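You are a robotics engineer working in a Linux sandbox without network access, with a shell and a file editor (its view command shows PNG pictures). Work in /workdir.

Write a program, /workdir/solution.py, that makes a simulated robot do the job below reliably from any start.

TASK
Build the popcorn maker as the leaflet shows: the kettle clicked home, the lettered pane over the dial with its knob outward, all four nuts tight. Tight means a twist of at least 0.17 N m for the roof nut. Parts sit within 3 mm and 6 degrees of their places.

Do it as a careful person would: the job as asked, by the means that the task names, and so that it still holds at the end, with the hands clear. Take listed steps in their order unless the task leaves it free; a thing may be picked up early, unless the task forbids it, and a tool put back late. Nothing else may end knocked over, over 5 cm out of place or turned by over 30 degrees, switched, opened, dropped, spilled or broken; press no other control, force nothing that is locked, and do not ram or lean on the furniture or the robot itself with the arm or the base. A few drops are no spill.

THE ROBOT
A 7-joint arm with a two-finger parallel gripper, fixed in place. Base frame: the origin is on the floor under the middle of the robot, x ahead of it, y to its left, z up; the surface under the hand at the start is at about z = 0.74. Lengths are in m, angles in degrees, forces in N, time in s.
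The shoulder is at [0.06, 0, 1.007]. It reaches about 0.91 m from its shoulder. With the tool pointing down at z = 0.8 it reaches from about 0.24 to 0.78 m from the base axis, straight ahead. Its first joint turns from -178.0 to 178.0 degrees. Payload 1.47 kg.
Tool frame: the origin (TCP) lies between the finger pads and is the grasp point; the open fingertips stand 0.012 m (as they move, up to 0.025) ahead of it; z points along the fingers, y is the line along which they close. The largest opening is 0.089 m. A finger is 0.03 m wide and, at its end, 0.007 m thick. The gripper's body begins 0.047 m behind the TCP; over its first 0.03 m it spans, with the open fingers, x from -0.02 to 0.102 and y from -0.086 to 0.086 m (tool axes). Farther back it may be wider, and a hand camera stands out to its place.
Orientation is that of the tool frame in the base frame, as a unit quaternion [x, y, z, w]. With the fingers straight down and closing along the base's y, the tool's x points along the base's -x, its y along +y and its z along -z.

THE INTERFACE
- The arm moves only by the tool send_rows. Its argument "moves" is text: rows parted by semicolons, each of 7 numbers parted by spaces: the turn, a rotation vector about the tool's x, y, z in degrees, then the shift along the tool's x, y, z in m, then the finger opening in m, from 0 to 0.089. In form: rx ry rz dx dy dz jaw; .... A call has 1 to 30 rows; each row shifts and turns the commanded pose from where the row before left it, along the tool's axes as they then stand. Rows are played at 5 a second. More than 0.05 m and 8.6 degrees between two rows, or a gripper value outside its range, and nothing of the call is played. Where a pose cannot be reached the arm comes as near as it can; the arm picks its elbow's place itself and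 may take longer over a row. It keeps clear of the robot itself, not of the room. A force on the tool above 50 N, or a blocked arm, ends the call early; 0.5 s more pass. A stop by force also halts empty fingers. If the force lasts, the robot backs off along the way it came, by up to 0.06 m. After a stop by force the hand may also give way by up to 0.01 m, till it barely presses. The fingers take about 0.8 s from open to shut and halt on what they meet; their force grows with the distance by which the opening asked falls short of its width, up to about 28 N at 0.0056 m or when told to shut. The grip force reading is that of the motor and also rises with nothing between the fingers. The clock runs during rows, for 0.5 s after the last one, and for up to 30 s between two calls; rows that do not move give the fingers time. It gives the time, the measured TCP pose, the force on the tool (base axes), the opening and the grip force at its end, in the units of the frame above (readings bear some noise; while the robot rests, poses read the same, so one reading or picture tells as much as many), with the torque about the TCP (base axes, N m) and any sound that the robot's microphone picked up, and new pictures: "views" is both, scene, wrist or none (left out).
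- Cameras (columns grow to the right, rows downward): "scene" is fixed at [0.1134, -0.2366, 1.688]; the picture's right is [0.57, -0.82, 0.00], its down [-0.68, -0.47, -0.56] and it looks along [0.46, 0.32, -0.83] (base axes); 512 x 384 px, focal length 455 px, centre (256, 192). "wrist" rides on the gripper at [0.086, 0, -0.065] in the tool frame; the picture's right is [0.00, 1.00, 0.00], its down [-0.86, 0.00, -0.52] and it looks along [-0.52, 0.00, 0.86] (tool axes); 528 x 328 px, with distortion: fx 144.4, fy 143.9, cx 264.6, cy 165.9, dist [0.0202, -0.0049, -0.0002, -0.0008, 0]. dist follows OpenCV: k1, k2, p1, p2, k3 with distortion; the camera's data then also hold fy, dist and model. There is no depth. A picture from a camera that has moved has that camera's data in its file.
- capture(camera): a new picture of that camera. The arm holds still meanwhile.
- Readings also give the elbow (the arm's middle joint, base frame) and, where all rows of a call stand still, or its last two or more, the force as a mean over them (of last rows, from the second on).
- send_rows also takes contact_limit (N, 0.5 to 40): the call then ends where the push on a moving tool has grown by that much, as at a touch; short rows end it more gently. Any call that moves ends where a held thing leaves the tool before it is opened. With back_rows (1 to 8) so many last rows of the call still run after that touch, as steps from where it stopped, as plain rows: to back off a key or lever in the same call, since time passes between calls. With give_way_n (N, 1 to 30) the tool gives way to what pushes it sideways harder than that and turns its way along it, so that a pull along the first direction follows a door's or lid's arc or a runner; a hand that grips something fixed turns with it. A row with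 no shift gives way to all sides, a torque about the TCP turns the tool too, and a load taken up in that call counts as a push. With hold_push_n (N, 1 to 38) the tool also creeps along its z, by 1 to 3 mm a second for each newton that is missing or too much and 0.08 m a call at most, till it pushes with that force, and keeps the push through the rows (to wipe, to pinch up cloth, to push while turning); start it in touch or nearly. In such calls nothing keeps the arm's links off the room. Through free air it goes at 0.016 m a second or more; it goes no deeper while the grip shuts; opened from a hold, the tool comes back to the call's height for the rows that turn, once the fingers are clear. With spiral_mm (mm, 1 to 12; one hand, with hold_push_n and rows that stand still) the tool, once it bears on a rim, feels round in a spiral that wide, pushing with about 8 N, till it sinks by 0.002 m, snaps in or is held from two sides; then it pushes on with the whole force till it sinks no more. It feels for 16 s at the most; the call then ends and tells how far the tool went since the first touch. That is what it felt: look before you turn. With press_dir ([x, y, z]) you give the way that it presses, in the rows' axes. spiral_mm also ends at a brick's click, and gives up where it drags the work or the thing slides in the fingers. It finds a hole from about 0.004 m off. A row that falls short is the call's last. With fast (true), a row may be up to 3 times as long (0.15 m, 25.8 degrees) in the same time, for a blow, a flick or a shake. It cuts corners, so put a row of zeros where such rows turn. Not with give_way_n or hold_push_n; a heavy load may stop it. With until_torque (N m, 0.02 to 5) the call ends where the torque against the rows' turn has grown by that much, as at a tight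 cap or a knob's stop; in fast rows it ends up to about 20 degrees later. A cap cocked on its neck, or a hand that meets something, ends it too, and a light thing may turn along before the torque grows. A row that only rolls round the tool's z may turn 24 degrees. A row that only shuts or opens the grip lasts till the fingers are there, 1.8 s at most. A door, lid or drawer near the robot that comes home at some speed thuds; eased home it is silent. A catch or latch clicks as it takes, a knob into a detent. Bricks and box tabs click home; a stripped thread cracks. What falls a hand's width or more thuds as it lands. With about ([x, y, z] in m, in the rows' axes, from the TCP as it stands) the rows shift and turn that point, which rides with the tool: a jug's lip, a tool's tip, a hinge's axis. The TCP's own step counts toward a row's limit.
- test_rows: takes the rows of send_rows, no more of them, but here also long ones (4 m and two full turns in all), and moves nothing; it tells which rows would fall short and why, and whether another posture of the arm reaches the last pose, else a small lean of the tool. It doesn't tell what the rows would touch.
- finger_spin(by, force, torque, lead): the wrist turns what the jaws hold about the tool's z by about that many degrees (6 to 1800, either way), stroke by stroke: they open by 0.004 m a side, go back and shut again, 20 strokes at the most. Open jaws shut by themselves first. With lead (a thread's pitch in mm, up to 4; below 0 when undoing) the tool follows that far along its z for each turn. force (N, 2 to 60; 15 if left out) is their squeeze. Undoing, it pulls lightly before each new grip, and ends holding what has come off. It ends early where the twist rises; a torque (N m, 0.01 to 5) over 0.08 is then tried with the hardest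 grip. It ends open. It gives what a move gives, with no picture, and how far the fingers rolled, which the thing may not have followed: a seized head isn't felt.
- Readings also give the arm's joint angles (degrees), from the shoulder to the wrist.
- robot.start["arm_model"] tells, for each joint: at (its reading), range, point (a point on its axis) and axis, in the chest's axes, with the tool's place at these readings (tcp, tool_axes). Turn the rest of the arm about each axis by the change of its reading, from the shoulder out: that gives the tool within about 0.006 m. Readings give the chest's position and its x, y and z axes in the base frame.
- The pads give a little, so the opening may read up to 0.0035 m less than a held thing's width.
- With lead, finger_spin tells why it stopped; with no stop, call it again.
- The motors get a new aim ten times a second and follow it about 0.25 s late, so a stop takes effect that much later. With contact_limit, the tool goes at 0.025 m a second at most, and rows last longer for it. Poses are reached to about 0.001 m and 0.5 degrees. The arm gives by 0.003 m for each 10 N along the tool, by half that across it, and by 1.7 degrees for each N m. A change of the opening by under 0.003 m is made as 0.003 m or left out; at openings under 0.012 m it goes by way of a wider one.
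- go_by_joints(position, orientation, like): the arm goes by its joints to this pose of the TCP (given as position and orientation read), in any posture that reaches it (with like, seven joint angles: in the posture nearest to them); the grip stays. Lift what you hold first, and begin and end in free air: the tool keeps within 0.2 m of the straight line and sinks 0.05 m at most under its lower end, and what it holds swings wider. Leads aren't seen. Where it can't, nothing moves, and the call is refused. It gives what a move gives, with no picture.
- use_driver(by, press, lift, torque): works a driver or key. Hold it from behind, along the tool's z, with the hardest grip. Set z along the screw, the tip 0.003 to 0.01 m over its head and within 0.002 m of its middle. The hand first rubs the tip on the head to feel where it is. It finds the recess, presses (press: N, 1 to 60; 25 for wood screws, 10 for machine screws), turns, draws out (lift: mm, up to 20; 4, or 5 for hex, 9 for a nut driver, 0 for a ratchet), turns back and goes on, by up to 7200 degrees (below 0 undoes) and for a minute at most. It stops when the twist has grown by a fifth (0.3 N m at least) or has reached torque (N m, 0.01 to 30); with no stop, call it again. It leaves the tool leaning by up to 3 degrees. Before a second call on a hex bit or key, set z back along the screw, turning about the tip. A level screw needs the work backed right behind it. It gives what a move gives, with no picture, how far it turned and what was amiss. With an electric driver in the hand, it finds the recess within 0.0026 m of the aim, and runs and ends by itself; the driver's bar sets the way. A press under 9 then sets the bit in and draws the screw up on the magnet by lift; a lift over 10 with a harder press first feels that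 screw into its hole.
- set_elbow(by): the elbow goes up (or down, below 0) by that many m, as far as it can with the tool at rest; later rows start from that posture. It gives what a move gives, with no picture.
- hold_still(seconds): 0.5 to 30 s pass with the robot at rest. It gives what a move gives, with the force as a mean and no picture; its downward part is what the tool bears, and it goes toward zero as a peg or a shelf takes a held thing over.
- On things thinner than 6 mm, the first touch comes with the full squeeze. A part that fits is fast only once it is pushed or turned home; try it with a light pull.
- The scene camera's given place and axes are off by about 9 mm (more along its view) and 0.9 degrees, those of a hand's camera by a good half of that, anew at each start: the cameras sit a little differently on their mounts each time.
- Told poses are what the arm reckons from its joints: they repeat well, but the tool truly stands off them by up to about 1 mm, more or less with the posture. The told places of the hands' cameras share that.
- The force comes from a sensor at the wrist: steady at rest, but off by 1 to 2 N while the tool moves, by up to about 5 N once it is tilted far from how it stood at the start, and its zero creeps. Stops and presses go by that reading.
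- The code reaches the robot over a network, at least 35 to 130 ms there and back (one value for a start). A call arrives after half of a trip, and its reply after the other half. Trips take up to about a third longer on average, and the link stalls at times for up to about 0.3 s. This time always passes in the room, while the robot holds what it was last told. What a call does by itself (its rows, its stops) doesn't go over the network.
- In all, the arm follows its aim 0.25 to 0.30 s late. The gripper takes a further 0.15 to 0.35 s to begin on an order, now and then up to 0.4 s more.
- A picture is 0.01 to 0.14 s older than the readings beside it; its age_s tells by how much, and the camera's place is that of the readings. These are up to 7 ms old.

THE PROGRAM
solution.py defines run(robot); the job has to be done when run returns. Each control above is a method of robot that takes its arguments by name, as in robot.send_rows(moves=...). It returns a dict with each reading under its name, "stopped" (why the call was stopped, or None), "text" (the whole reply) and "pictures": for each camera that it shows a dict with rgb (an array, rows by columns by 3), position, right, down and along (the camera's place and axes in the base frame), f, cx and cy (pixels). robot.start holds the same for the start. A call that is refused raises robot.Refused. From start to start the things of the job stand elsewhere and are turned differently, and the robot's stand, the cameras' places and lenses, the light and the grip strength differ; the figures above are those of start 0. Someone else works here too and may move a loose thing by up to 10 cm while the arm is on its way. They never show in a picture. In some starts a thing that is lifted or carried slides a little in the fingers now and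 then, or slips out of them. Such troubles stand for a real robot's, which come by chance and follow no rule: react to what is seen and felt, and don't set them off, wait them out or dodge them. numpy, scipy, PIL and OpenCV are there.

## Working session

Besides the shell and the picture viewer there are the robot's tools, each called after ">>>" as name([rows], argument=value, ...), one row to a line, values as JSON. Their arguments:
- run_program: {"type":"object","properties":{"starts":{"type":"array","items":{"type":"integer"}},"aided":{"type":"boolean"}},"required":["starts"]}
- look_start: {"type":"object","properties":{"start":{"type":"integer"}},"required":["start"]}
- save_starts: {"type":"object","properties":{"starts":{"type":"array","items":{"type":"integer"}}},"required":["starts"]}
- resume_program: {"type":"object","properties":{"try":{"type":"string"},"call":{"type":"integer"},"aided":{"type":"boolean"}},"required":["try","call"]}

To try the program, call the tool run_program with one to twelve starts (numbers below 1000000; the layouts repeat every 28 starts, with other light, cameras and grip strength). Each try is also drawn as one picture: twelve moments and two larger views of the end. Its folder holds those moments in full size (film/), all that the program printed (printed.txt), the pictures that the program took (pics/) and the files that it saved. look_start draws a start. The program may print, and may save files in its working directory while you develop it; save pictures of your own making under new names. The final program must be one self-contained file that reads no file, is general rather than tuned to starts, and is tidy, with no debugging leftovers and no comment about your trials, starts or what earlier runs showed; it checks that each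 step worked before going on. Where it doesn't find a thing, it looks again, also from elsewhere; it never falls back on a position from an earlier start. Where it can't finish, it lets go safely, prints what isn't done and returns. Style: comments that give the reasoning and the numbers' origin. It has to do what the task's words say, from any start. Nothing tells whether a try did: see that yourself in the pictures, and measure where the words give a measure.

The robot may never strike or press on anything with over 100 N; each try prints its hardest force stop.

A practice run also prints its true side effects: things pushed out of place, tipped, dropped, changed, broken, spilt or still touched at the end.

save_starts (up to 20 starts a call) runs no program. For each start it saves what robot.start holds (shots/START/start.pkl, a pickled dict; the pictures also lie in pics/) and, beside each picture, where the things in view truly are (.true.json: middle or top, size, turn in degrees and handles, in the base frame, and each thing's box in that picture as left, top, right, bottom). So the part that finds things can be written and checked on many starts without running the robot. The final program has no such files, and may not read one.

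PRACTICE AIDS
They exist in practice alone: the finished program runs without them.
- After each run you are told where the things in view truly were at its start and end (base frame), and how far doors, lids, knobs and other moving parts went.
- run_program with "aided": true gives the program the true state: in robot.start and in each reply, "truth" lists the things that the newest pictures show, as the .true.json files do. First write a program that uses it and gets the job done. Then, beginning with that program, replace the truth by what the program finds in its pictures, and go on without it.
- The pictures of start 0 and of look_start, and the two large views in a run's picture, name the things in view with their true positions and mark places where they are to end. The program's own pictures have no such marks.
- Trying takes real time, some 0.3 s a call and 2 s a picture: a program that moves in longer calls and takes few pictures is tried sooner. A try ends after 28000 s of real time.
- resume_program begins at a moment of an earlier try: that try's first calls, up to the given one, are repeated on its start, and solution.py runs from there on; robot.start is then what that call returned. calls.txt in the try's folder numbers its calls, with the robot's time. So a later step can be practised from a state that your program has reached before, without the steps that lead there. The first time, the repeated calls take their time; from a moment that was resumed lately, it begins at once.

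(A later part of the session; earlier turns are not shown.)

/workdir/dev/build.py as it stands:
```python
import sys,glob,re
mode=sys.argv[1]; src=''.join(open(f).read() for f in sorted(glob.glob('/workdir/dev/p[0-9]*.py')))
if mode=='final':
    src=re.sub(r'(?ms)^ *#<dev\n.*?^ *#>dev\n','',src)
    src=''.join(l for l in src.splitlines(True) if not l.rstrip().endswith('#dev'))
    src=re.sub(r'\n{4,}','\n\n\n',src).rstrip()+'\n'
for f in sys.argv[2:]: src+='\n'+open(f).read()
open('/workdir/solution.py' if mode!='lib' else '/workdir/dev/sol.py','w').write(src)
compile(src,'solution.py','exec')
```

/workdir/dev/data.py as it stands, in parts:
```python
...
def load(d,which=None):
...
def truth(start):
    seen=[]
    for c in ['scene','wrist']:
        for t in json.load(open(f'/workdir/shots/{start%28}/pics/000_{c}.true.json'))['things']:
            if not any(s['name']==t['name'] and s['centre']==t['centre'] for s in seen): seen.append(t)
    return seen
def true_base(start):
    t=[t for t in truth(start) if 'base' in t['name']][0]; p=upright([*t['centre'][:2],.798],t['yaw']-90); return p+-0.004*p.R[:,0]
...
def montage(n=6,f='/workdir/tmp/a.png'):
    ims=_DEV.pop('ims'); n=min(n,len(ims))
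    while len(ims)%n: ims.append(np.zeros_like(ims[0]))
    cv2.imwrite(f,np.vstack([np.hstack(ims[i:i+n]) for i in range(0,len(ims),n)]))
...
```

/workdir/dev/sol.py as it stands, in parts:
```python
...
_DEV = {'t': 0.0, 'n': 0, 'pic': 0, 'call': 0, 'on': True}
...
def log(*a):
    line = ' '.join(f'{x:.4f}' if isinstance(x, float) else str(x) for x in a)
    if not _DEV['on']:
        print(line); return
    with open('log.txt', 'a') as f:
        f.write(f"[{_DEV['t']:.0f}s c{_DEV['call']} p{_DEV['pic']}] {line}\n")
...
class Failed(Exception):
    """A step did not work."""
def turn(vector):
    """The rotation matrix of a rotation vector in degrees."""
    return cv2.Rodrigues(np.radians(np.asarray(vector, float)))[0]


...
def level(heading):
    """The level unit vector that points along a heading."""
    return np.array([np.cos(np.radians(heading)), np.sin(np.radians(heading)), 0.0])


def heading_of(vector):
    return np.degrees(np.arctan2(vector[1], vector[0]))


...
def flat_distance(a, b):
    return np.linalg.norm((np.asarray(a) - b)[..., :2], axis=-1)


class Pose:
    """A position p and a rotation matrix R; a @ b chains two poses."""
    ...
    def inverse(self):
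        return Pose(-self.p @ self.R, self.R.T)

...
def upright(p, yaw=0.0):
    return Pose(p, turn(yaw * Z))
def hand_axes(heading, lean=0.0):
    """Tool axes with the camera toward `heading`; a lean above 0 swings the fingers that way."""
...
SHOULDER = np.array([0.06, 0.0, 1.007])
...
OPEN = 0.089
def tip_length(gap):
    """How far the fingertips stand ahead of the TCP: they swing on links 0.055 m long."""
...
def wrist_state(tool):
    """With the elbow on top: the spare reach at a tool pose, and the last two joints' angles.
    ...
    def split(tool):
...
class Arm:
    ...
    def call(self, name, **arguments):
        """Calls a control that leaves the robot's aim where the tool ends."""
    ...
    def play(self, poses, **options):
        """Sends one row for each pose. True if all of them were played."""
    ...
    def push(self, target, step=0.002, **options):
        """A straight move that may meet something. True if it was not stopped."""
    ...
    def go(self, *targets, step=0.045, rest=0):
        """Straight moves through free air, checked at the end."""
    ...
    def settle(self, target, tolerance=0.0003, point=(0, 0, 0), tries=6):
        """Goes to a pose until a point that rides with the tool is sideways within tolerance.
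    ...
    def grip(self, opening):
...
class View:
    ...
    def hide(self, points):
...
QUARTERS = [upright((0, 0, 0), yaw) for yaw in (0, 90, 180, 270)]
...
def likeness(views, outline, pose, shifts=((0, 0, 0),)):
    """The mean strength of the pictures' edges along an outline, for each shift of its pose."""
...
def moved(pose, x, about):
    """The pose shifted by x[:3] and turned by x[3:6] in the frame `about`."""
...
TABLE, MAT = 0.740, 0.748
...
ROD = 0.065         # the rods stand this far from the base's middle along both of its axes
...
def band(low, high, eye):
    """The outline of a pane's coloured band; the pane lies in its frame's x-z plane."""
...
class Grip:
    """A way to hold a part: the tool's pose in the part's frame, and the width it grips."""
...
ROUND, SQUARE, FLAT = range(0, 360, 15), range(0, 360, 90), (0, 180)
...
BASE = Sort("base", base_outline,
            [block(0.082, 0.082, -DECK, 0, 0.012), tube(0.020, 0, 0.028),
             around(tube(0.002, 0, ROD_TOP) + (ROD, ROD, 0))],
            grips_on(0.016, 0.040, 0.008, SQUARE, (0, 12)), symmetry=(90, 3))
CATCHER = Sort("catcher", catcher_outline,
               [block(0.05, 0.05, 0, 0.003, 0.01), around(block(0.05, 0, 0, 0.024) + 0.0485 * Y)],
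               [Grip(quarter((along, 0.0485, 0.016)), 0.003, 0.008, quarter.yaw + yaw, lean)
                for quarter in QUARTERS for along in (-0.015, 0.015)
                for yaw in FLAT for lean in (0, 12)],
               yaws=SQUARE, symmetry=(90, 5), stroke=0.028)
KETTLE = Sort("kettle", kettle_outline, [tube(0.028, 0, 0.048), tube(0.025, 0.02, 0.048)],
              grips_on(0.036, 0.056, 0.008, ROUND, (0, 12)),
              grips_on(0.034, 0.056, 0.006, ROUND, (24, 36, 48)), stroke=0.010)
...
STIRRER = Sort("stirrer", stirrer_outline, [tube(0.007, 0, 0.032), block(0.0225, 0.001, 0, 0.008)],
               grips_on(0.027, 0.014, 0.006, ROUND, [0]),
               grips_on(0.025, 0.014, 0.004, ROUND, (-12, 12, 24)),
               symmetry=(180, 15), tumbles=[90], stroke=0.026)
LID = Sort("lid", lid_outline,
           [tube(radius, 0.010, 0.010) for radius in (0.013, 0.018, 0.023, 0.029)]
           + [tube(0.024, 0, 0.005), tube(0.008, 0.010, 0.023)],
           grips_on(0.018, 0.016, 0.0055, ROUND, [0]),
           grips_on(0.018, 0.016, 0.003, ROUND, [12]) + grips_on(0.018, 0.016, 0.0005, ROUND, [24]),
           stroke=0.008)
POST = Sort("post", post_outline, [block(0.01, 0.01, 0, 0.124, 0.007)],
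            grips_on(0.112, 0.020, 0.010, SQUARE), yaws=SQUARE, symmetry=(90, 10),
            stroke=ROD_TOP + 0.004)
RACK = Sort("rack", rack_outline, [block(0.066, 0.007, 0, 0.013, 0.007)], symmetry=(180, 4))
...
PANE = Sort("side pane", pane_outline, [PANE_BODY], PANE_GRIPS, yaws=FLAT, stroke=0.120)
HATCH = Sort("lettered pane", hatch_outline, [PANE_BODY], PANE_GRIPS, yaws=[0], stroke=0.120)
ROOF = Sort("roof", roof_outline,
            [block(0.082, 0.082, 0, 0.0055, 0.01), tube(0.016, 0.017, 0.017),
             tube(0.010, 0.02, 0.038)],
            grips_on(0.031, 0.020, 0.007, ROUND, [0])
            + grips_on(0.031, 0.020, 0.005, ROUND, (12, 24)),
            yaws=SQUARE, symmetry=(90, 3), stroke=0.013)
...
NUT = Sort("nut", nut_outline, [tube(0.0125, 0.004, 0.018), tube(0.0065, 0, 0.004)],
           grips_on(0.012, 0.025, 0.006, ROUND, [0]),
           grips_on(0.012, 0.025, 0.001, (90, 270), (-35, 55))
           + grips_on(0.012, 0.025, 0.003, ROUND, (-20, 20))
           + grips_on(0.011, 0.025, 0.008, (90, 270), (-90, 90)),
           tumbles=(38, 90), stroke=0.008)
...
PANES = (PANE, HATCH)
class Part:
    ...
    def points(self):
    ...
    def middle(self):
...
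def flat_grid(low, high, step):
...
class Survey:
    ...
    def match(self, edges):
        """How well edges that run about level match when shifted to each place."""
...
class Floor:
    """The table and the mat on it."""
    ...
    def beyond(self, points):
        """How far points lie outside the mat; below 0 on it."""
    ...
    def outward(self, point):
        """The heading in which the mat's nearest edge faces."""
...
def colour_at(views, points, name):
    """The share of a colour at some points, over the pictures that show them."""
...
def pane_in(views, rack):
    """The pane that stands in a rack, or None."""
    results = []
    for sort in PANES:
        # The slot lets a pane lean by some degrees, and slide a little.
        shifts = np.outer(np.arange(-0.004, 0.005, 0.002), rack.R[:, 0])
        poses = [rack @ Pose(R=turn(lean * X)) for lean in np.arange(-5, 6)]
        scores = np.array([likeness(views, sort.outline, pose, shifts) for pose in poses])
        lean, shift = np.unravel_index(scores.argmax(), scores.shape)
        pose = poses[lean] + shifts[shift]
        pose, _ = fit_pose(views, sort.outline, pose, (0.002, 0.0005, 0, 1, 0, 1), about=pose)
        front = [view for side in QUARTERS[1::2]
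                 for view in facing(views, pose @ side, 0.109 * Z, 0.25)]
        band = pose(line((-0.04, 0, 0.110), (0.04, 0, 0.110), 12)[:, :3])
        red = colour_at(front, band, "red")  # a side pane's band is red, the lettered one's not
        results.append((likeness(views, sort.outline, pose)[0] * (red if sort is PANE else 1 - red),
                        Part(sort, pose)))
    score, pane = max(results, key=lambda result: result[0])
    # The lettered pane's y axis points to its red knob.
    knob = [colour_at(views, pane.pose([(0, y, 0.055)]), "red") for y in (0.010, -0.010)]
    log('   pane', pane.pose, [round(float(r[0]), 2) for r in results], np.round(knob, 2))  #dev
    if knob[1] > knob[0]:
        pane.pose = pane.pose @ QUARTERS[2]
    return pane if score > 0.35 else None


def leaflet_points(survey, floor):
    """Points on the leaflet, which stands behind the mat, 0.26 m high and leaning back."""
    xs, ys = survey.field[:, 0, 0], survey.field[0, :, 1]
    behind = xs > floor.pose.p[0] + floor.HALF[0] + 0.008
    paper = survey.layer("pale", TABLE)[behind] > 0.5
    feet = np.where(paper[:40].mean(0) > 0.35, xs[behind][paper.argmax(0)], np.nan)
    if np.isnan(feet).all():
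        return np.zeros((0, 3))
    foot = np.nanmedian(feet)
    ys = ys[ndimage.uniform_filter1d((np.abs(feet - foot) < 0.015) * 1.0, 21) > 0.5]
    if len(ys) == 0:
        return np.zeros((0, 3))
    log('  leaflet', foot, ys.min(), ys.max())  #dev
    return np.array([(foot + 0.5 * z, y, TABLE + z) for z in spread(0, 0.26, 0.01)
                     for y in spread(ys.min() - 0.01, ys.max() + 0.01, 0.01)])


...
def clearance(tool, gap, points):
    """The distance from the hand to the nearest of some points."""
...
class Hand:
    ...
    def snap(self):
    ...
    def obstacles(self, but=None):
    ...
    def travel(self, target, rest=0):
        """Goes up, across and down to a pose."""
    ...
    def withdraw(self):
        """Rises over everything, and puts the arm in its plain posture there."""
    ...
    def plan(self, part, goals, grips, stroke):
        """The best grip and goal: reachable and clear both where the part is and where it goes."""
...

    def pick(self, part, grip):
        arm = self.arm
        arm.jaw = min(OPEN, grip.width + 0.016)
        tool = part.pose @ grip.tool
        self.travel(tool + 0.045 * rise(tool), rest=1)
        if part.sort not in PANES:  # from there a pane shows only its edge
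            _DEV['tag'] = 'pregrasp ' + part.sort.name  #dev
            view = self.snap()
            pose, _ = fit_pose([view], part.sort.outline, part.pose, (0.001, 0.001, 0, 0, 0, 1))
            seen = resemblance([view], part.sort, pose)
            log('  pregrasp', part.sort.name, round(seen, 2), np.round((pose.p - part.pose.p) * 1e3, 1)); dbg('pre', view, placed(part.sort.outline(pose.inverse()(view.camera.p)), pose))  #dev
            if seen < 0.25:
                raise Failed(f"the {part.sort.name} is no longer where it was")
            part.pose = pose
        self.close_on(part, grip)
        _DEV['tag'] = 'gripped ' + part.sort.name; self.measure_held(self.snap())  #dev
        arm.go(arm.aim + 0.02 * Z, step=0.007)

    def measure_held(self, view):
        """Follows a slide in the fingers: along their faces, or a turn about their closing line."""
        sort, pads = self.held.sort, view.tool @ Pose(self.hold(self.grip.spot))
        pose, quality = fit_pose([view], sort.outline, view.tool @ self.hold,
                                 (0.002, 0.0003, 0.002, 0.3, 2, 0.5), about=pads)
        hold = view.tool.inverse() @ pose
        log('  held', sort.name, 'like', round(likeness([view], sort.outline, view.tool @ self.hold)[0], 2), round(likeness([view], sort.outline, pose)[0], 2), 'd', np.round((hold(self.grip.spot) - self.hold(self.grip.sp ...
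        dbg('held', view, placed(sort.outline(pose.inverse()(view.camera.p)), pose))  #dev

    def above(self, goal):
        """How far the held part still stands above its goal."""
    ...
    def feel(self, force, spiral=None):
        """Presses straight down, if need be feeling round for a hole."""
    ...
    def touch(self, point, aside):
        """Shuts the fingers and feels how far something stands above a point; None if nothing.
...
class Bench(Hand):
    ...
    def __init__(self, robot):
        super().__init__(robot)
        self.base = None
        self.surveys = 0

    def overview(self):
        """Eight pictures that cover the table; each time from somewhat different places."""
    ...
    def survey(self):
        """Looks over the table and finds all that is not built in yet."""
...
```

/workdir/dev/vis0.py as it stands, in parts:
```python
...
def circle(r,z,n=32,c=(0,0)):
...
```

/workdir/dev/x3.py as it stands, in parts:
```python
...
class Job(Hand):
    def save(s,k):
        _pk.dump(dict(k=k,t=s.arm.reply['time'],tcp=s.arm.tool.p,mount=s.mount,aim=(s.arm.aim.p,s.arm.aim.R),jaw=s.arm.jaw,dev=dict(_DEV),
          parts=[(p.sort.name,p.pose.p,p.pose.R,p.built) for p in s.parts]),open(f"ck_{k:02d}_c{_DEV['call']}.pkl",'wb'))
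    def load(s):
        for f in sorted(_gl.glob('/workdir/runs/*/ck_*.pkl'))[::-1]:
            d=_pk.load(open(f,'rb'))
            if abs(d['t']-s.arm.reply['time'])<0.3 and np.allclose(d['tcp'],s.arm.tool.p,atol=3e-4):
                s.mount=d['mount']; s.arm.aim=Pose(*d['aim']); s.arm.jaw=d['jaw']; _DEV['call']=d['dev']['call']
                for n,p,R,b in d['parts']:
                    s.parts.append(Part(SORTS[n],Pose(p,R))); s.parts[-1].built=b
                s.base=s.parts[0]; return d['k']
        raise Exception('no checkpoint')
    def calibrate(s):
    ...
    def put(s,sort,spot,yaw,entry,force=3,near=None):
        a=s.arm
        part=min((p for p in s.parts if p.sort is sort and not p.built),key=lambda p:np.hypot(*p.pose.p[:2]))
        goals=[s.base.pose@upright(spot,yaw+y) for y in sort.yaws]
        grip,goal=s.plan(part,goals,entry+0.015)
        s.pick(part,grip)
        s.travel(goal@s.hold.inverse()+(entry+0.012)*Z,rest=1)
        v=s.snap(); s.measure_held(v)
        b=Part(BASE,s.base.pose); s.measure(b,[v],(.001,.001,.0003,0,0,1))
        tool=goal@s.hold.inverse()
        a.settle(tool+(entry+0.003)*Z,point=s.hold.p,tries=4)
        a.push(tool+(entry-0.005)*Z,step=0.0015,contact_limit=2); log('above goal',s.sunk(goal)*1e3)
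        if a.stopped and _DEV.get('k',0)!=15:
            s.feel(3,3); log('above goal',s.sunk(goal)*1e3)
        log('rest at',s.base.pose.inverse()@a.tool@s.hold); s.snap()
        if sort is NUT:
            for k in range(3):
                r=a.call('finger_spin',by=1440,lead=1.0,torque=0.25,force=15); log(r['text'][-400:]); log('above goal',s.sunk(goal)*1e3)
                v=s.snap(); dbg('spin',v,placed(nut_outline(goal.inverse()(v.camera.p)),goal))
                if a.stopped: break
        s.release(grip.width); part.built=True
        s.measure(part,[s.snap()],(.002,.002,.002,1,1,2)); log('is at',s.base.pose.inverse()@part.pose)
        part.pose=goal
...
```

```bash
cd /workdir && python3 - <<'E'
f='dev/p5_find.py'; s=open(f).read()
a=s.index('        red = colour_at(front, band, "red")'); b=s.index('def leaflet_points')
s=s[:a]+'''        red = colour_at(front, band, "red")
        # A side pane has a red band. The lettered one has a red knob, along its y axis.
        knob = [colour_at(views, pose([(0, y, 0.055)]), "red") for y in (0.010, -0.010)]
        marked = red if sort is PANE else (1 - red) * min(1, 2 * max(knob))
        results.append((likeness(views, sort.outline, pose)[0] * marked,
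                        Part(sort, pose @ QUARTERS[2 * np.argmax(knob)])))
    score, pane = max(results, key=lambda result: result[0])
    log('   pane', pane.pose, [round(float(r[0]), 2) for r in results], np.round(knob, 2))  #dev
    return pane if score > 0.3 else None


'''+s[b:]
open(f,'w').write(s)
E
cat > dev/p8_job.py <<'E'
# ---------------------------------------------------------------------------- the job

RODS = [quarter((ROD, ROD, 0)) for quarter in QUARTERS]

# The leaflet's steps, each with the part's seat in the base's frame, whose x axis points to
# the dial. The heights are those at which the parts rest when they are home.
STEPS = [(CATCHER, Pose()),
         (KETTLE, Pose(0.028 * Z)),
         (STIRRER, Pose(0.040 * Z)),
         (LID, Pose(0.070 * Z)),
         *[(POST, Pose(rod - 0.004 * Z)) for rod in RODS],
         *[(PANE, upright(ROD * level(side), side - 90)) for side in (180, 90, 270)],
         (HATCH, upright(ROD * X, -90)),
         (ROOF, Pose(0.120 * Z)),
         *[(NUT, Pose(rod + 0.125 * Z)) for rod in RODS]]


class Job(Bench):
    """Builds the parts in, one after another."""

    def free_spots(self, part, keep_clear=()):
        """A few flat places within easy reach that have room for the hand round them."""
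        spots = flat_grid((0.38, -0.45), (0.62, 0.45), 0.02).reshape(-1, 3)
        spots = spots[(np.abs(self.floor.beyond(spots)) > part.sort.radius + 0.012)
                      & (np.abs(np.hypot(*spots.T[:2]) - 0.52) < 0.1)
                      & (self.floor.beyond(spots) < 0.14)]
        taken = np.vstack([self.obstacles(but=part), *keep_clear])
        room = np.array([flat_distance(taken, spot).min() for spot in spots]) - part.sort.radius
        cost = flat_distance(spots, part.middle()) - 5 * np.minimum(room, 0.08)
        chosen = []
        for spot in spots[np.argsort(cost)]:
            if all(flat_distance(spot, other) > 0.05 for other in chosen):
                chosen.append(spot)
        return chosen[:4]

    def shift(self, part, keep_clear=()):
        """Stands a part on a free flat spot; failing that, lays it there turned sideways."""
        sort, spots = part.sort, self.free_spots(part, keep_clear)
        standing = [self.floor.rest(sort, spot, turn(yaw * Z)) for spot in spots for yaw in ROUND]
        choice = self.plan(part, standing, sort.all_grips, 0.02)
        if choice is None and part.pose.tilt > 30:
            now = heading_of(part.pose.R[:, 2])
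            lying = [self.floor.rest(sort, spot,
                                     turn((heading_of(spot) + way - now) * Z) @ part.pose.R)
                     for spot in spots for way in (-60, 60)]
            choice = self.plan(part, lying, sort.all_grips, 0.02)
        if choice is None:
            raise Failed(f"the hand cannot get at the {sort.name}")
        self.pick(part, choice[0])
        self.set_down(choice[1])

    def draw_base_nearer(self):
        """Slides the base by its pedestal until the hand can stand upright over every rod."""
        def spare(pose):
            axes = hand_axes(heading_of(pose.p))
            return min(wrist_state(Pose(pose(rod + 0.17 * Z), axes))[0] for rod in RODS)

        arm, base = self.arm, self.base
        inward = -level(heading_of(base.pose.p - SHOULDER))
        way = 0.0
        # It stays on the mat, and less than 0.05 m from where it stood.
        while (spare(base.pose + way * inward) < 0.04 and way + self.drawn < 0.043
               and self.floor.beyond(base.points() + way * inward).max() < -0.008):
            way += 0.004
        log('draw', way, spare(base.pose), spare(base.pose + way * inward))  #dev
        if way < 0.01:
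            return
        goal = base.pose + way * inward
        path = np.vstack([base.points(), goal(BASE.body)])
        for part in [part for part in self.parts if not part.built]:
            if flat_distance(path, part.middle()).min() < part.sort.radius + 0.015:
                if not self.inspect(part):
                    raise Failed(f"the {part.sort.name} is no longer where it was")
                self.shift(part, [path])
        choice = self.plan(base, [goal], BASE.grips, 0.02)
        if choice is None:
            raise Failed("the hand cannot get at the base")
        self.approach(base, choice[0])
        self.close_on(base, choice[0])
        self.drawn += way
        # Aiming a little higher takes weight off its feet, so that it slides and does not tip.
        arm.push(arm.aim + 0.005 * Z)
        arm.push(arm.aim + way * inward, step=0.005)
        arm.push(arm.aim + -0.005 * Z)
        self.release()
        base.pose = goal
        self.measure_base(self.close_looks(base))

    def fetch(self, sort, seat):
        """Picks up a part so that it can go into its seat. Gives the seat, turned as it will."""
        for _ in range(4):
            part = self.seek(sort)
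            seats = [seat @ upright((0, 0, 0), yaw) for yaw in sort.yaws]
            goals = [self.base.pose @ each for each in seats]
            # How a tipped part sits in the fingers is too uncertain for fitting it.
            steady = sort in PANES or part.pose.tilt < 4
            choice = steady and self.plan(part, goals, sort.grips, sort.stroke)
            if choice:
                self.pick(part, choice[0])
                return seats[goals.index(choice[1])]
            if sort in PANES:
                break
            self.shift(part)
        raise Failed(f"the {sort.name} cannot be taken so that it fits")

    def line_up(self, seat):
        """Holds the part just over the mouth of its seat, by a fresh look at both."""
        stroke = self.held.sort.stroke
        self.travel(self.base.pose @ seat @ self.hold.inverse() + (stroke + 0.012) * Z, rest=1)
        _DEV['tag'] = 'hover ' + self.held.sort.name  #dev
        view = self.snap()
        self.measure_held(view)
        if self.held.sort is not ROOF:  # the roof hides the deck
            self.hide_held(view)
            self.measure_base([view], 0.0005)
        tool = self.base.pose @ seat @ self.hold.inverse()
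        self.arm.settle(tool + (stroke + 0.003) * Z, point=self.hold.p, tries=4)

    def wiggle(self):
        """Presses lightly and turns the part to and fro, for its corners to find their way."""
        tool, axis = self.arm.aim, Pose((self.arm.aim @ self.hold).p)
        poses = [moved(tool, np.array([0, 0, 0, 0, 0, yaw]), axis)
                 for yaw in (1, 2, 3, 2, 1, 0, -1, -2, -3, -2, -1, 0)]
        self.arm.play(poses, hold_push_n=3, press_dir=(-tool.R[2]).tolist())

    def lower(self, goal, slack=0.0015):
        """Pushes the held part down to its goal, gently, feeling round wherever it sticks."""
        arm, stroke = self.arm, self.held.sort.stroke
        if not arm.push(arm.aim + -0.008 * Z, step=0.0015, contact_limit=2):
            if self.above(goal) > slack:
                self.feel(3, spiral=3)
        remedies = [lambda: self.feel(3, spiral=3), self.wiggle, lambda: self.feel(3, spiral=5)]
        for _ in range(12):
            left = self.above(goal)
            log('  above', round(left * 1e3, 1), 'side', np.round(((arm.tool @ self.hold).p - goal.p)[:2] * 1e3, 1))  #dev
            arm.push(arm.aim + -(left + 0.003) * Z, step=0.004 if stroke > 0.03 else 0.002,
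                     contact_limit=5)
            if self.above(goal) < slack:
                log('  home', round(self.above(goal) * 1e3, 1), 'side', np.round(((arm.tool @ self.hold).p - goal.p)[:2] * 1e3, 1))  #dev
                return True
            if self.above(goal) > left - 0.002:
                if not remedies:
                    break
                remedies.pop(0)()
        return False

    def lift_out(self, goal):
        rest = self.held.sort.stroke + 0.012 - self.above(goal)
        if rest > 0 and not self.arm.push(self.arm.aim + rest * Z, step=0.004, contact_limit=10):
            raise Failed(f"the {self.held.sort.name} is stuck")

    def excess(self, part, goal):
        """How far a part stands above its seat, felt with the shut fingers."""
        # Beside a post's rod; on the pin in the kettle; on the catcher's wall; else on top.
        spot = {POST: 0.124 * Z, KETTLE: 0.036 * Z, CATCHER: self.grip.spot + 0.008 * Z}
        felt = self.touch(goal(spot.get(part.sort, part.sort.height * Z)),
                          0.0125 if part.sort is POST else 0.0035)
        if felt is None:
            raise Failed(f"the {part.sort.name} is not in its place")
        return felt

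    def click(self):
        """Presses the kettle, which the shut fingers touch, until it is heard to snap home."""
        for force in (24, 32):  # its catch takes about 20 N
            if "snap" not in self.arm.sounds:
                self.feel(force)
        return "snap" in self.arm.sounds

    def screw_down(self, goal):
        """Sets the held nut on its rod and spins it until it is tight."""
        arm = self.arm
        arm.push(arm.aim + -0.008 * Z, step=0.0015, contact_limit=2)
        log('  nut rests', round(self.above(goal) * 1e3, 1))  #dev
        # On its thread a nut rests 0.005 m above its seat; higher, it is on the rod's end.
        if self.above(goal) > 0.0065:
            self.feel(3, spiral=3)
            log('  nut rests', round(self.above(goal) * 1e3, 1))  #dev
        if not 0.002 < self.above(goal) < 0.007:
            return False
        arm.loaded = False  # the fingers let go between strokes
        for _ in range(5):
            # The pitch is 1 mm. The twist asked is half as much again as the 0.17 N m needed.
            arm.call("finger_spin", by=1440, lead=1.0, torque=0.25, force=15)
            if arm.stopped:
                break
        return "torque asked" in str(arm.stopped)

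    def build_in(self, sort, seat):
        """One step of the leaflet."""
        seat = self.fetch(sort, seat)
        part, arm = self.held, self.arm
        for _ in range(3):
            self.line_up(seat)
            goal = self.base.pose @ seat
            arm.sounds.clear()
            if not (self.screw_down(goal) if sort is NUT else self.lower(goal, 0.0025)):
                self.lift_out(goal)
                continue
            self.release()
            part.pose = goal
            excess = self.excess(part, goal)
            if sort is KETTLE:
                home = excess < 0.004 and self.click()
            else:
                home = excess < 0.002
            arm.go(arm.aim + 0.02 * Z, step=0.01)
            if home:
                part.built = True
                return
            part.pose = goal + excess * Z
            arm.grip(self.grip.width + 0.016)
            self.close_on(part, self.grip)
            self.lift_out(goal)
        raise Failed(f"the {sort.name} does not go home")

    def let_go(self):
        """Puts back what the hand holds, and rises clear."""
        arm = self.arm
        if self.held and arm.gap > self.grip.width - 0.004 and arm.loaded and not self.held.built:
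            self.set_down(self.held.pose)
        self.held, arm.loaded = None, False
        arm.grip(min(OPEN, arm.gap + 0.008))
        self.withdraw()

    def attempt(self, step, *arguments):
        """Tries a step a few times, with a fresh survey after each mishap."""
        for again in range(4):
            try:
                if again:
                    self.let_go()
                if again or self.floor is None:
                    self.survey()
                step(*arguments)
                return True
            except (Failed, self.arm.robot.Refused) as mishap:
                print(f"Mishap: {mishap}.")
                log('MISHAP', mishap)  #dev
                if _DEV.get('strict'): raise  #dev
        return False


def run(robot):
    job = Job(robot)
    left = list(STEPS)
    left = job.restore(left)  #dev
    if job.attempt(job.draw_base_nearer):
        while left and job.attempt(job.build_in, *left[0]):
            left.pop(0)
            job.checkpoint(left)  #dev
    try:
        job.let_go()
    except (Failed, robot.Refused) as mishap:
        print(f"The hand may not be clear: {mishap}.")
    if left:
        print("Not built in: " + ", ".join(sort.name for sort, _ in left) + ".")
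    else:
        print("The popcorn maker is built.")
#<dev
import pickle as _pk, glob as _gl, traceback as _tb
_SORTS = {s.name: s for s in (BASE, CATCHER, KETTLE, STIRRER, LID, POST, RACK, PANE, HATCH, ROOF, NUT)}
def _checkpoint(s, left):
    k = len(STEPS) - len(left); log('=== done', k, left and left[0][0].name); P = lambda p: (p.p, p.R)
    _pk.dump(dict(k=k, t=s.arm.reply['time'], tcp=s.arm.tool.p, mount=s.mount, aim=P(s.arm.aim), jaw=s.arm.jaw, call=_DEV['call'], floor=P(s.floor.pose), leaflet=s.leaflet, surveys=s.surveys,
        parts=[(p.sort.name, P(p.pose), p.built, s.parts.index(p.rack) if hasattr(p, 'rack') and p.rack in s.parts else None) for p in s.parts]), open(f"ck_{k:02d}_c{_DEV['call']}.pkl", 'wb'))
def _restore(s, left):
    if s.arm.reply['time'] < 1: return left
    for f in sorted(_gl.glob('/workdir/runs/*/ck_*.pkl'))[::-1]:
        d = _pk.load(open(f, 'rb'))
        if 'floor' in d and abs(d['t'] - s.arm.reply['time']) < 0.3 and np.allclose(d['tcp'], s.arm.tool.p, atol=3e-4):
            s.mount, s.arm.aim, s.arm.jaw, _DEV['call'], s.leaflet, s.surveys, s.drawn = d['mount'], Pose(*d['aim']), d['jaw'], d['call'], d['leaflet'], d['surveys'], 1
            s.floor = Floor.__new__(Floor); s.floor.pose = Pose(*d['floor'])
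            s.parts = [Part(_SORTS[n], Pose(*p)) for n, p, _, _ in d['parts']]
            for part, (_, _, built, rack) in zip(s.parts, d['parts']):
                part.built = built
                if rack is not None: part.rack = s.parts[rack]
            s.base = s.parts[0]; return left[d['k']:]
    raise Exception('no checkpoint')
Job.checkpoint, Job.restore, _run = _checkpoint, _restore, run
def run(robot):
    try: _run(robot)
    except Exception: log(_tb.format_exc()); print(_tb.format_exc()[-200:])
#>dev
E
python3 - <<'E'
f='/workdir/dev/p7_look.py'; s=open(f).read()
s=s.replace("        self.surveys = 0\n","        self.surveys = 0\n        self.drawn = 0.0  # how far the base has been slid\n")
open(f,'w').write(s)
f='/workdir/dev/p6_hand.py'; s=open(f).read()
s=s.replace('''    def pick(self, part, grip):
        arm = self.arm
        arm.jaw = min(OPEN, grip.width + 0.016)
        tool = part.pose @ grip.tool
''','''    def approach(self, part, grip):
        """Goes to just above a grip, and looks whether the part is still there."""
        self.arm.jaw = min(OPEN, grip.width + 0.016)
        tool = part.pose @ grip.tool
''')
s=s.replace('''            part.pose = pose
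        self.close_on(part, grip)
        _DEV['tag'] = 'gripped ' + part.sort.name; self.measure_held(self.snap())  #dev
        arm.go(arm.aim + 0.02 * Z, step=0.007)
''','''            part.pose = pose

    def pick(self, part, grip):
        self.approach(part, grip)
        self.close_on(part, grip)
        _DEV['tag'] = 'gripped ' + part.sort.name; self.measure_held(self.snap())  #dev
        self.arm.go(self.arm.aim + 0.02 * Z, step=0.007)
        _DEV['tag'] = 'lifted ' + part.sort.name; self.measure_held(self.snap())  #dev

    def hide_held(self, view):
        for piece in self.held.sort.pieces if self.held.sort not in PANES else []:
            view.hide((view.tool @ self.hold)(piece))
''')
open(f,'w').write(s)
E
cat > tmp/plan1.py <<'E'
import sys,time; sys.path.insert(0,'/workdir/dev')
from data import *
import sol
L=[]; sol.log=lambda *a:L.append(a)
class Rb:
    start=dict(finger_gap=.089,position=[.46,.2,1.04],orientation=[1,0,0,0],ft_force=[0,0,0],stopped=None,time=0)
    class Refused(Exception): pass
class Mock(Job):
    def seek(s,sort):
        l=sorted([p for p in s.parts if p.sort is sort and not p.built],key=lambda p:np.hypot(*p.pose.p[:2])); return l[0]
    def inspect(s,p): return True
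    def pick(s,part,grip): s.held,s.grip=part,grip; s.out.append(f"{part.sort.name[:4]}:{L[-1][3]:.1f}/{180-(part.pose@grip.tool).tilt:.0f}")
    def set_down(s,goal): s.held.pose=goal; s.held=None; s.out.append('>>')
    def approach(s,*a): s.out.append(f'base:{L[-1][3]:.1f}')
    def close_on(s,*a): pass
    def release(s): pass
    def close_looks(s,*a): pass
    def measure_base(s,*a): pass
names={'catcher':CATCHER,'popping':KETTLE,'stirrer':STIRRER,'lid':LID,'post':POST,'side':PANE,'hatch':HATCH,'maker roof':ROOF,'nut':NUT}
for st in ([int(a) for a in sys.argv[1:]] or range(28)):
    j=Mock(Rb); j.out=[]; j.arm.push=lambda *a,**k:True; T=truth(st)
    post=[t for t in T if 'post' in t['name']]; j.floor=fl=Floor.__new__(Floor); fl.pose=Pose((post[0]['centre'][0]+.0995,np.mean([t['centre'][1] for t in post])-.28,MAT))
    j.base=Part(BASE,true_base(st)); j.base.built=True; j.parts=[j.base]
    for k,sort in names.items():
        for t in T:
            if k in t['name']:
                c=np.array(t['centre'])
                if sort in PANES:
                    rk=upright([c[0]+(.008 if sort is HATCH else .0025),c[1],MAT],90); j.parts.append(Part(RACK,rk)); p=rk@Pose(R=turn(-2.5*X))
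                elif t['tilt']>30: p=fl.rest(sort,c*(1,1,0),turn(-90*Z)@turn(t['tilt']*X))
                elif t['tilt']>3: p=fl.rest(sort,c*(1,1,0),turn(t['tilt']*level(fl.outward(c)+90))@turn(t['yaw']*Z))
                else: p=upright([*c[:2],t['foot_top_z'][0]],t['yaw'])
                j.parts.append(Part(sort,p))
    t0=time.time()
    try: j.draw_base_nearer()
    except Failed as e: j.out.append('FAIL '+str(e))
    d=[l for l in L if l[0]=='draw'][-1]
    for sort,seat in STEPS:
        if not [p for p in j.parts if p.sort is sort and not p.built]: continue
        try:
            seat=j.fetch(sort,seat); j.held.pose=j.base.pose@seat; j.held.built=True; j.held=None
        except Failed as e:
            j.out.append('FAIL '+str(e)); p=j.seek(sort); p.pose=j.base.pose@seat; p.built=True
    print(st,np.round(d[1:],3),' '.join(o for o in j.out if not re.match(r'.*:[01]\.\d/',o)) if 0 else ' '.join(o for o in j.out if ':0.' not in o and ':1.' not in o),f'{time.time()-t0:.0f}s')
E
python3 dev/build.py lib && python3 tmp/plan1.py
```

```text
0 [0.044 0.    0.042] >> stir:3.4/0 side:2.0/2 roof:2.0/24 nut:2.0/20 >> 2s
1 [0.028 0.014 0.041] stir:3.4/0 FAIL the side pane cannot be taken so that it fits lett:2.2/2 1s
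2 [0.04  0.006 0.043] stir:3.4/0 side:2.1/2 FAIL the side pane cannot be taken so that it fits >> 1s
3 [0.036 0.009 0.043] stir:4.1/0 lid:3.4/0 side:2.4/2 side:2.5/24 >> >> >> >> FAIL the nut cannot be taken so that it fits 1s
4 [0.036 0.009 0.043] stir:3.4/0 side:2.4/2 side:2.7/24 1s
5 [0.016 0.027 0.042] >> stir:3.4/0 side:2.4/2 nut:2.6/20 >> 2s
6 [0.04  0.006 0.043] stir:3.4/0 side:2.1/2 FAIL the side pane cannot be taken so that it fits nut:4.4/0 >> >> >> >> FAIL the nut cannot be taken so that it fits >> >> >> >> FAIL the nut cannot be taken so that it fits 2s
7 [0.    0.056 0.056] >> stir:3.4/0 lid:2.6/0 roof:2.0/24 nut:3.4/0 1s
8 [0.036 0.009 0.043] stir:3.4/0 side:2.4/2 side:2.5/24 nut:2.8/0 1s
9 [0.044 0.    0.042] kett:2.1/10 >> >> stir:3.4/0 side:2.0/2 1s
10 [0.036 0.009 0.043] >> stir:3.4/0 side:2.4/2 side:2.5/24 nut:2.0/20 >> 1s
11 [0.032 0.013 0.043] kett:3.6/17 >> stir:3.4/0 side:2.8/2 side:3.4/24 nut:2.3/20 >> >> 2s
12 [0.036 0.006 0.04 ] >> >> stir:3.4/0 side:2.6/2 side:2.3/12 roof:2.0/24 1s
13 [0.036 0.009 0.043] stir:3.4/0 side:2.4/2 side:2.5/24 >> >> >> >> FAIL the nut cannot be taken so that it fits 1s
14 [0.04  0.006 0.043] stir:3.4/0 side:2.1/2 FAIL the side pane cannot be taken so that it fits 1s
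15 [0.036 0.009 0.043] stir:3.4/0 side:2.4/2 side:2.5/24 1s
16 [0.044 0.    0.042] stir:3.4/0 FAIL the hand cannot get at the lid side:2.0/2 roof:2.0/24 1s
17 [0.    0.105 0.105] stir:3.4/0 side:3.0/12 1s
18 [0.    0.009 0.009] stir:3.4/0 post:2.2/24 roof:2.0/24 1s
19 [0.036 0.009 0.043] kett:2.3/11 >> stir:3.4/0 side:2.4/2 side:2.5/24 nut:3.1/0 >> 1s
20 [0.    0.076 0.076] kett:2.0/9 >> stir:3.4/0 side:2.0/12 roof:2.0/24 1s
21 [0.04  0.006 0.043] >> stir:3.4/0 side:2.1/2 FAIL the side pane cannot be taken so that it fits >> 2s
22 [0.036 0.009 0.043] stir:3.4/0 side:2.4/2 side:2.5/24 nut:3.3/0 1s
23 [0.    0.009 0.009] stir:3.4/0 FAIL the side pane cannot be taken so that it fits >> >> >> >> FAIL the nut cannot be taken so that it fits 1s
24 [ 0.044 -0.012  0.029] stir:3.4/0 side:2.7/12 roof:2.0/24 1s
25 [0.024 0.021 0.043] >> stir:3.4/0 side:2.5/24 lett:2.6/2 1s
26 [0.032 0.012 0.042] stir:3.4/0 side:11.5/48 roof:2.0/24 nut:2.4/0 1s
27 [0.036 0.009 0.043] stir:6.2/0 side:2.4/2 side:2.5/24 1s
```

```bash
cd /workdir && cat > tmp/lay.py <<'E'
import sys; sys.path.insert(0,'/workdir/dev')
from data import *
ims=[]
for st in map(int,sys.argv[1:]):
    im=np.full((380,560,3),255,np.uint8); T=truth(st); post=[t for t in T if 'post' in t['name']]; m=np.array((post[0]['centre'][0]+.0995,np.mean([t['centre'][1] for t in post])-.28))
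    P=lambda p:(int(280-(p[1]-m[1])*560),int(370-(p[0]-.25)*560))
    cv2.rectangle(im,P(m+(.14,.43)),P(m-(.14,.43)),(200,180,160),1)
    for r in(.5,.76): cv2.circle(im,P((0,0)),int(r*560),(220,220,220),1)
    for t in T:
        c=np.array(t['centre'][:2]); s=t['size']; R=turn(t['yaw']*Z)[:2,:2]
        cv2.polylines(im,[np.array([P(c+R@(a*s[0]/2,b*s[1]/2)) for a,b in((1,1),(1,-1),(-1,-1),(-1,1))])],True,(0,0,200) if t['tilt']>3 else (0,0,0),1)
        if 'pane' not in t['name'] and 'post' not in t['name']: cv2.putText(im,t['name'].split()[-1][:4]+(str(t['tilt']) if t['tilt']>3 else ''),P(c),0,.35,(200,0,0),1)
    cv2.putText(im,f'{st} mat {np.round(m,2)}',(5,14),0,.5,(0,0,0),1); ims.append(im)
from sol import _DEV; _DEV['ims']=ims; montage(3)
E
python3 tmp/lay.py 1 2 16 18 23 26 3 6 13
```

```text
(no output)
```

View /workdir/tmp/a.png

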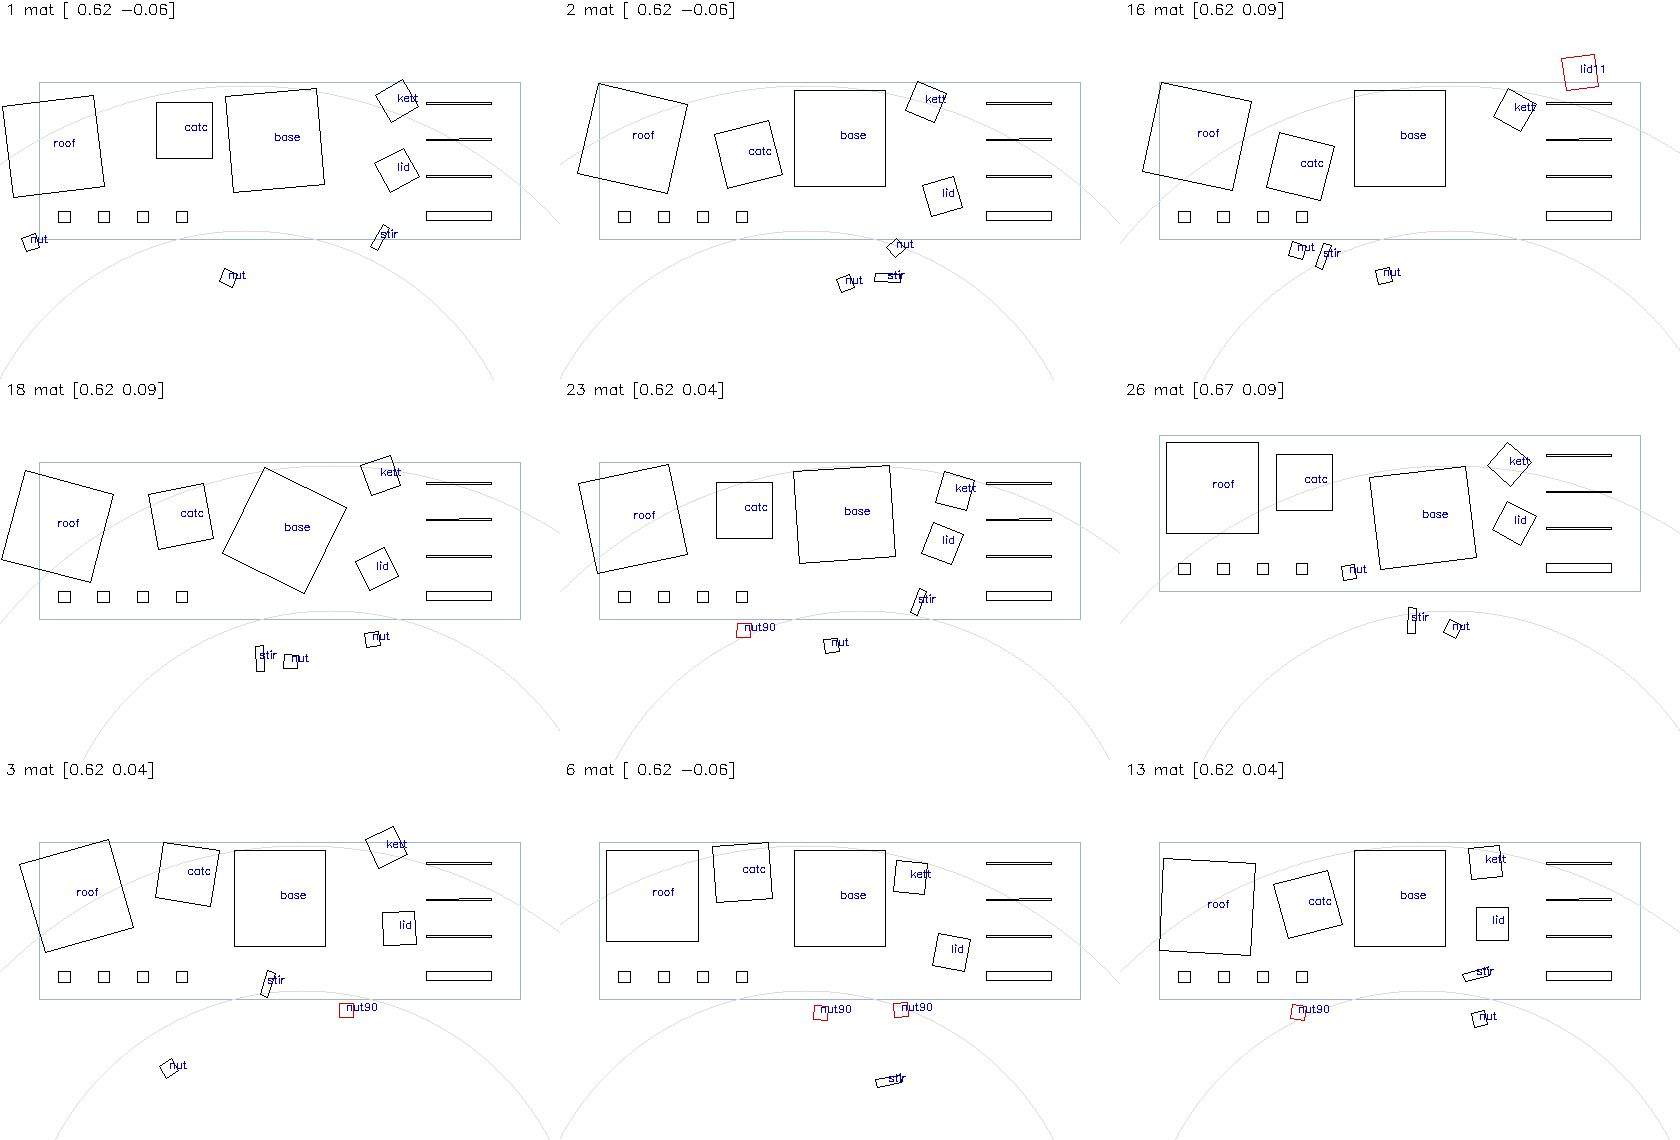

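```bash
cd /workdir && python3 - <<'E'
s=open('tmp/plan1.py').read()
a=s.index('for st in ([int'); b=s.index('    t0=time.time()')
body=s[a:b].split('\n',1)[1]
s=s[:a]+'def make(st):\n'+body+'    return j\nif __name__=="__main__":\n  for st in ([int(a) for a in sys.argv[1:]] or range(28)):\n    j=make(st)\n'+s[b:]
open('tmp/plan1.py','w').write(s)
E
cat > tmp/plan2.py <<'E'
from plan1 import *
j=make(16); lid=[p for p in j.parts if p.sort is LID][0]; print(lid.pose)
j.draw_base_nearer()
j.parts=[p for p in j.parts if p.sort not in (KETTLE,CATCHER)]
o=j.obstacles(but=lid)
for lean in (24,36,48,60,72):
    row=[]
    for h in range(-135,46,15):
        ax=hand_axes(h-lid.pose.yaw,lean); corner=np.array([0,0,.0115]); tool=lid.pose@Pose(corner+.015*ax[:,0]-tip_length(.016)*ax[:,2],ax)
        row.append(f'{h}:{wrist_state(tool)[0]*1e3:.0f}/{clearance(tool,.026,o)*1e3:.0f}')
    print(lean,' '.join(row))
for st in (2,26):
    j=make(st); j.draw_base_nearer(); ps=sorted([p for p in j.parts if p.sort is PANE],key=lambda p:p.pose.p[0]); p=ps[-1]
    j.parts=[q for q in j.parts if q.sort in (BASE,RACK,HATCH)]; o=j.obstacles()
    for along in (0,.025,.045):
        row=[]
        for lean in (0,12,24,36,48,60):
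            g=Grip(np.array([along,0,.109]),.003,.010,180,lean); t=p.pose@g.tool
            row.append(f'{lean}:{wrist_state(t)[0]*1e3:.0f},{wrist_state(t+.05*Z)[0]*1e3:.0f}/{clearance(t,.019,o)*1e3:.0f}/{wrist_state(t)[2]:.0f}')
        print(st,along,' '.join(row))
E
cd tmp && python3 plan2.py
```

```text
<0.7788 -0.2320 0.7448 yaw 8.1 tilt 11.0>
24 -135:-134/20 -120:-110/17 -105:-83/9 -90:-57/4 -75:-33/1 -60:-13/0 -45:2/0 -30:12/0 -15:14/0 0:10/0 15:-1/0 30:-17/0 45:-39/0
36 -135:-163/25 -120:-126/24 -105:-86/13 -90:-46/2 -75:-9/0 -60:20/0 -45:43/0 -30:58/0 -15:63/0 0:56/0 15:39/0 30:14/0 45:-18/0
48 -135:-189/29 -120:-141/27 -105:-90/15 -90:-38/2 -75:9/0 -60:45/0 -45:71/0 -30:92/0 -15:100/0 0:90/0 15:67/0 30:37/0 45:-1/0
60 -135:-213/31 -120:-156/28 -105:-95/16 -90:-34/0 -75:20/0 -60:61/0 -45:88/0 -30:107/0 -15:124/0 0:108/0 15:84/0 30:52/0 45:8/0
72 -135:-232/32 -120:-169/29 -105:-102/21 -90:-33/0 -75:25/0 -60:70/0 -45:97/0 -30:99/0 -15:86/0 0:99/0 15:92/0 30:60/0 45:12/0
2 0 0:-39,-48/30/60 12:-12,-21/30/65 24:10,3/30/75 36:26,21/30/88 48:35,33/88/101 60:39,39/16/112
2 0.025 0:-26,-36/30/61 12:-1,-10/30/67 24:19,12/30/78 36:33,28/30/91 48:42,39/81/103 60:44,45/4/114
2 0.045 0:-17,-27/30/63 12:7,-3/30/69 24:26,18/30/80 36:39,34/30/93 48:46,43/39/105 60:48,48/0/115
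26 0 0:-23,-33/30/72 12:-7,-16/30/77 24:5,-3/30/86 36:12,6/30/95 48:14,11/42/104 60:13,13/14/111
26 0.025 0:-16,-25/30/74 12:-1,-11/30/79 24:9,1/30/88 36:14,8/30/98 48:15,12/27/105 60:13,12/14/111
26 0.045 0:-10,-20/30/75 12:2,-7/30/82 24:11,3/30/90 36:15,9/30/99 48:15,12/17/107 60:12,12/14/112
```

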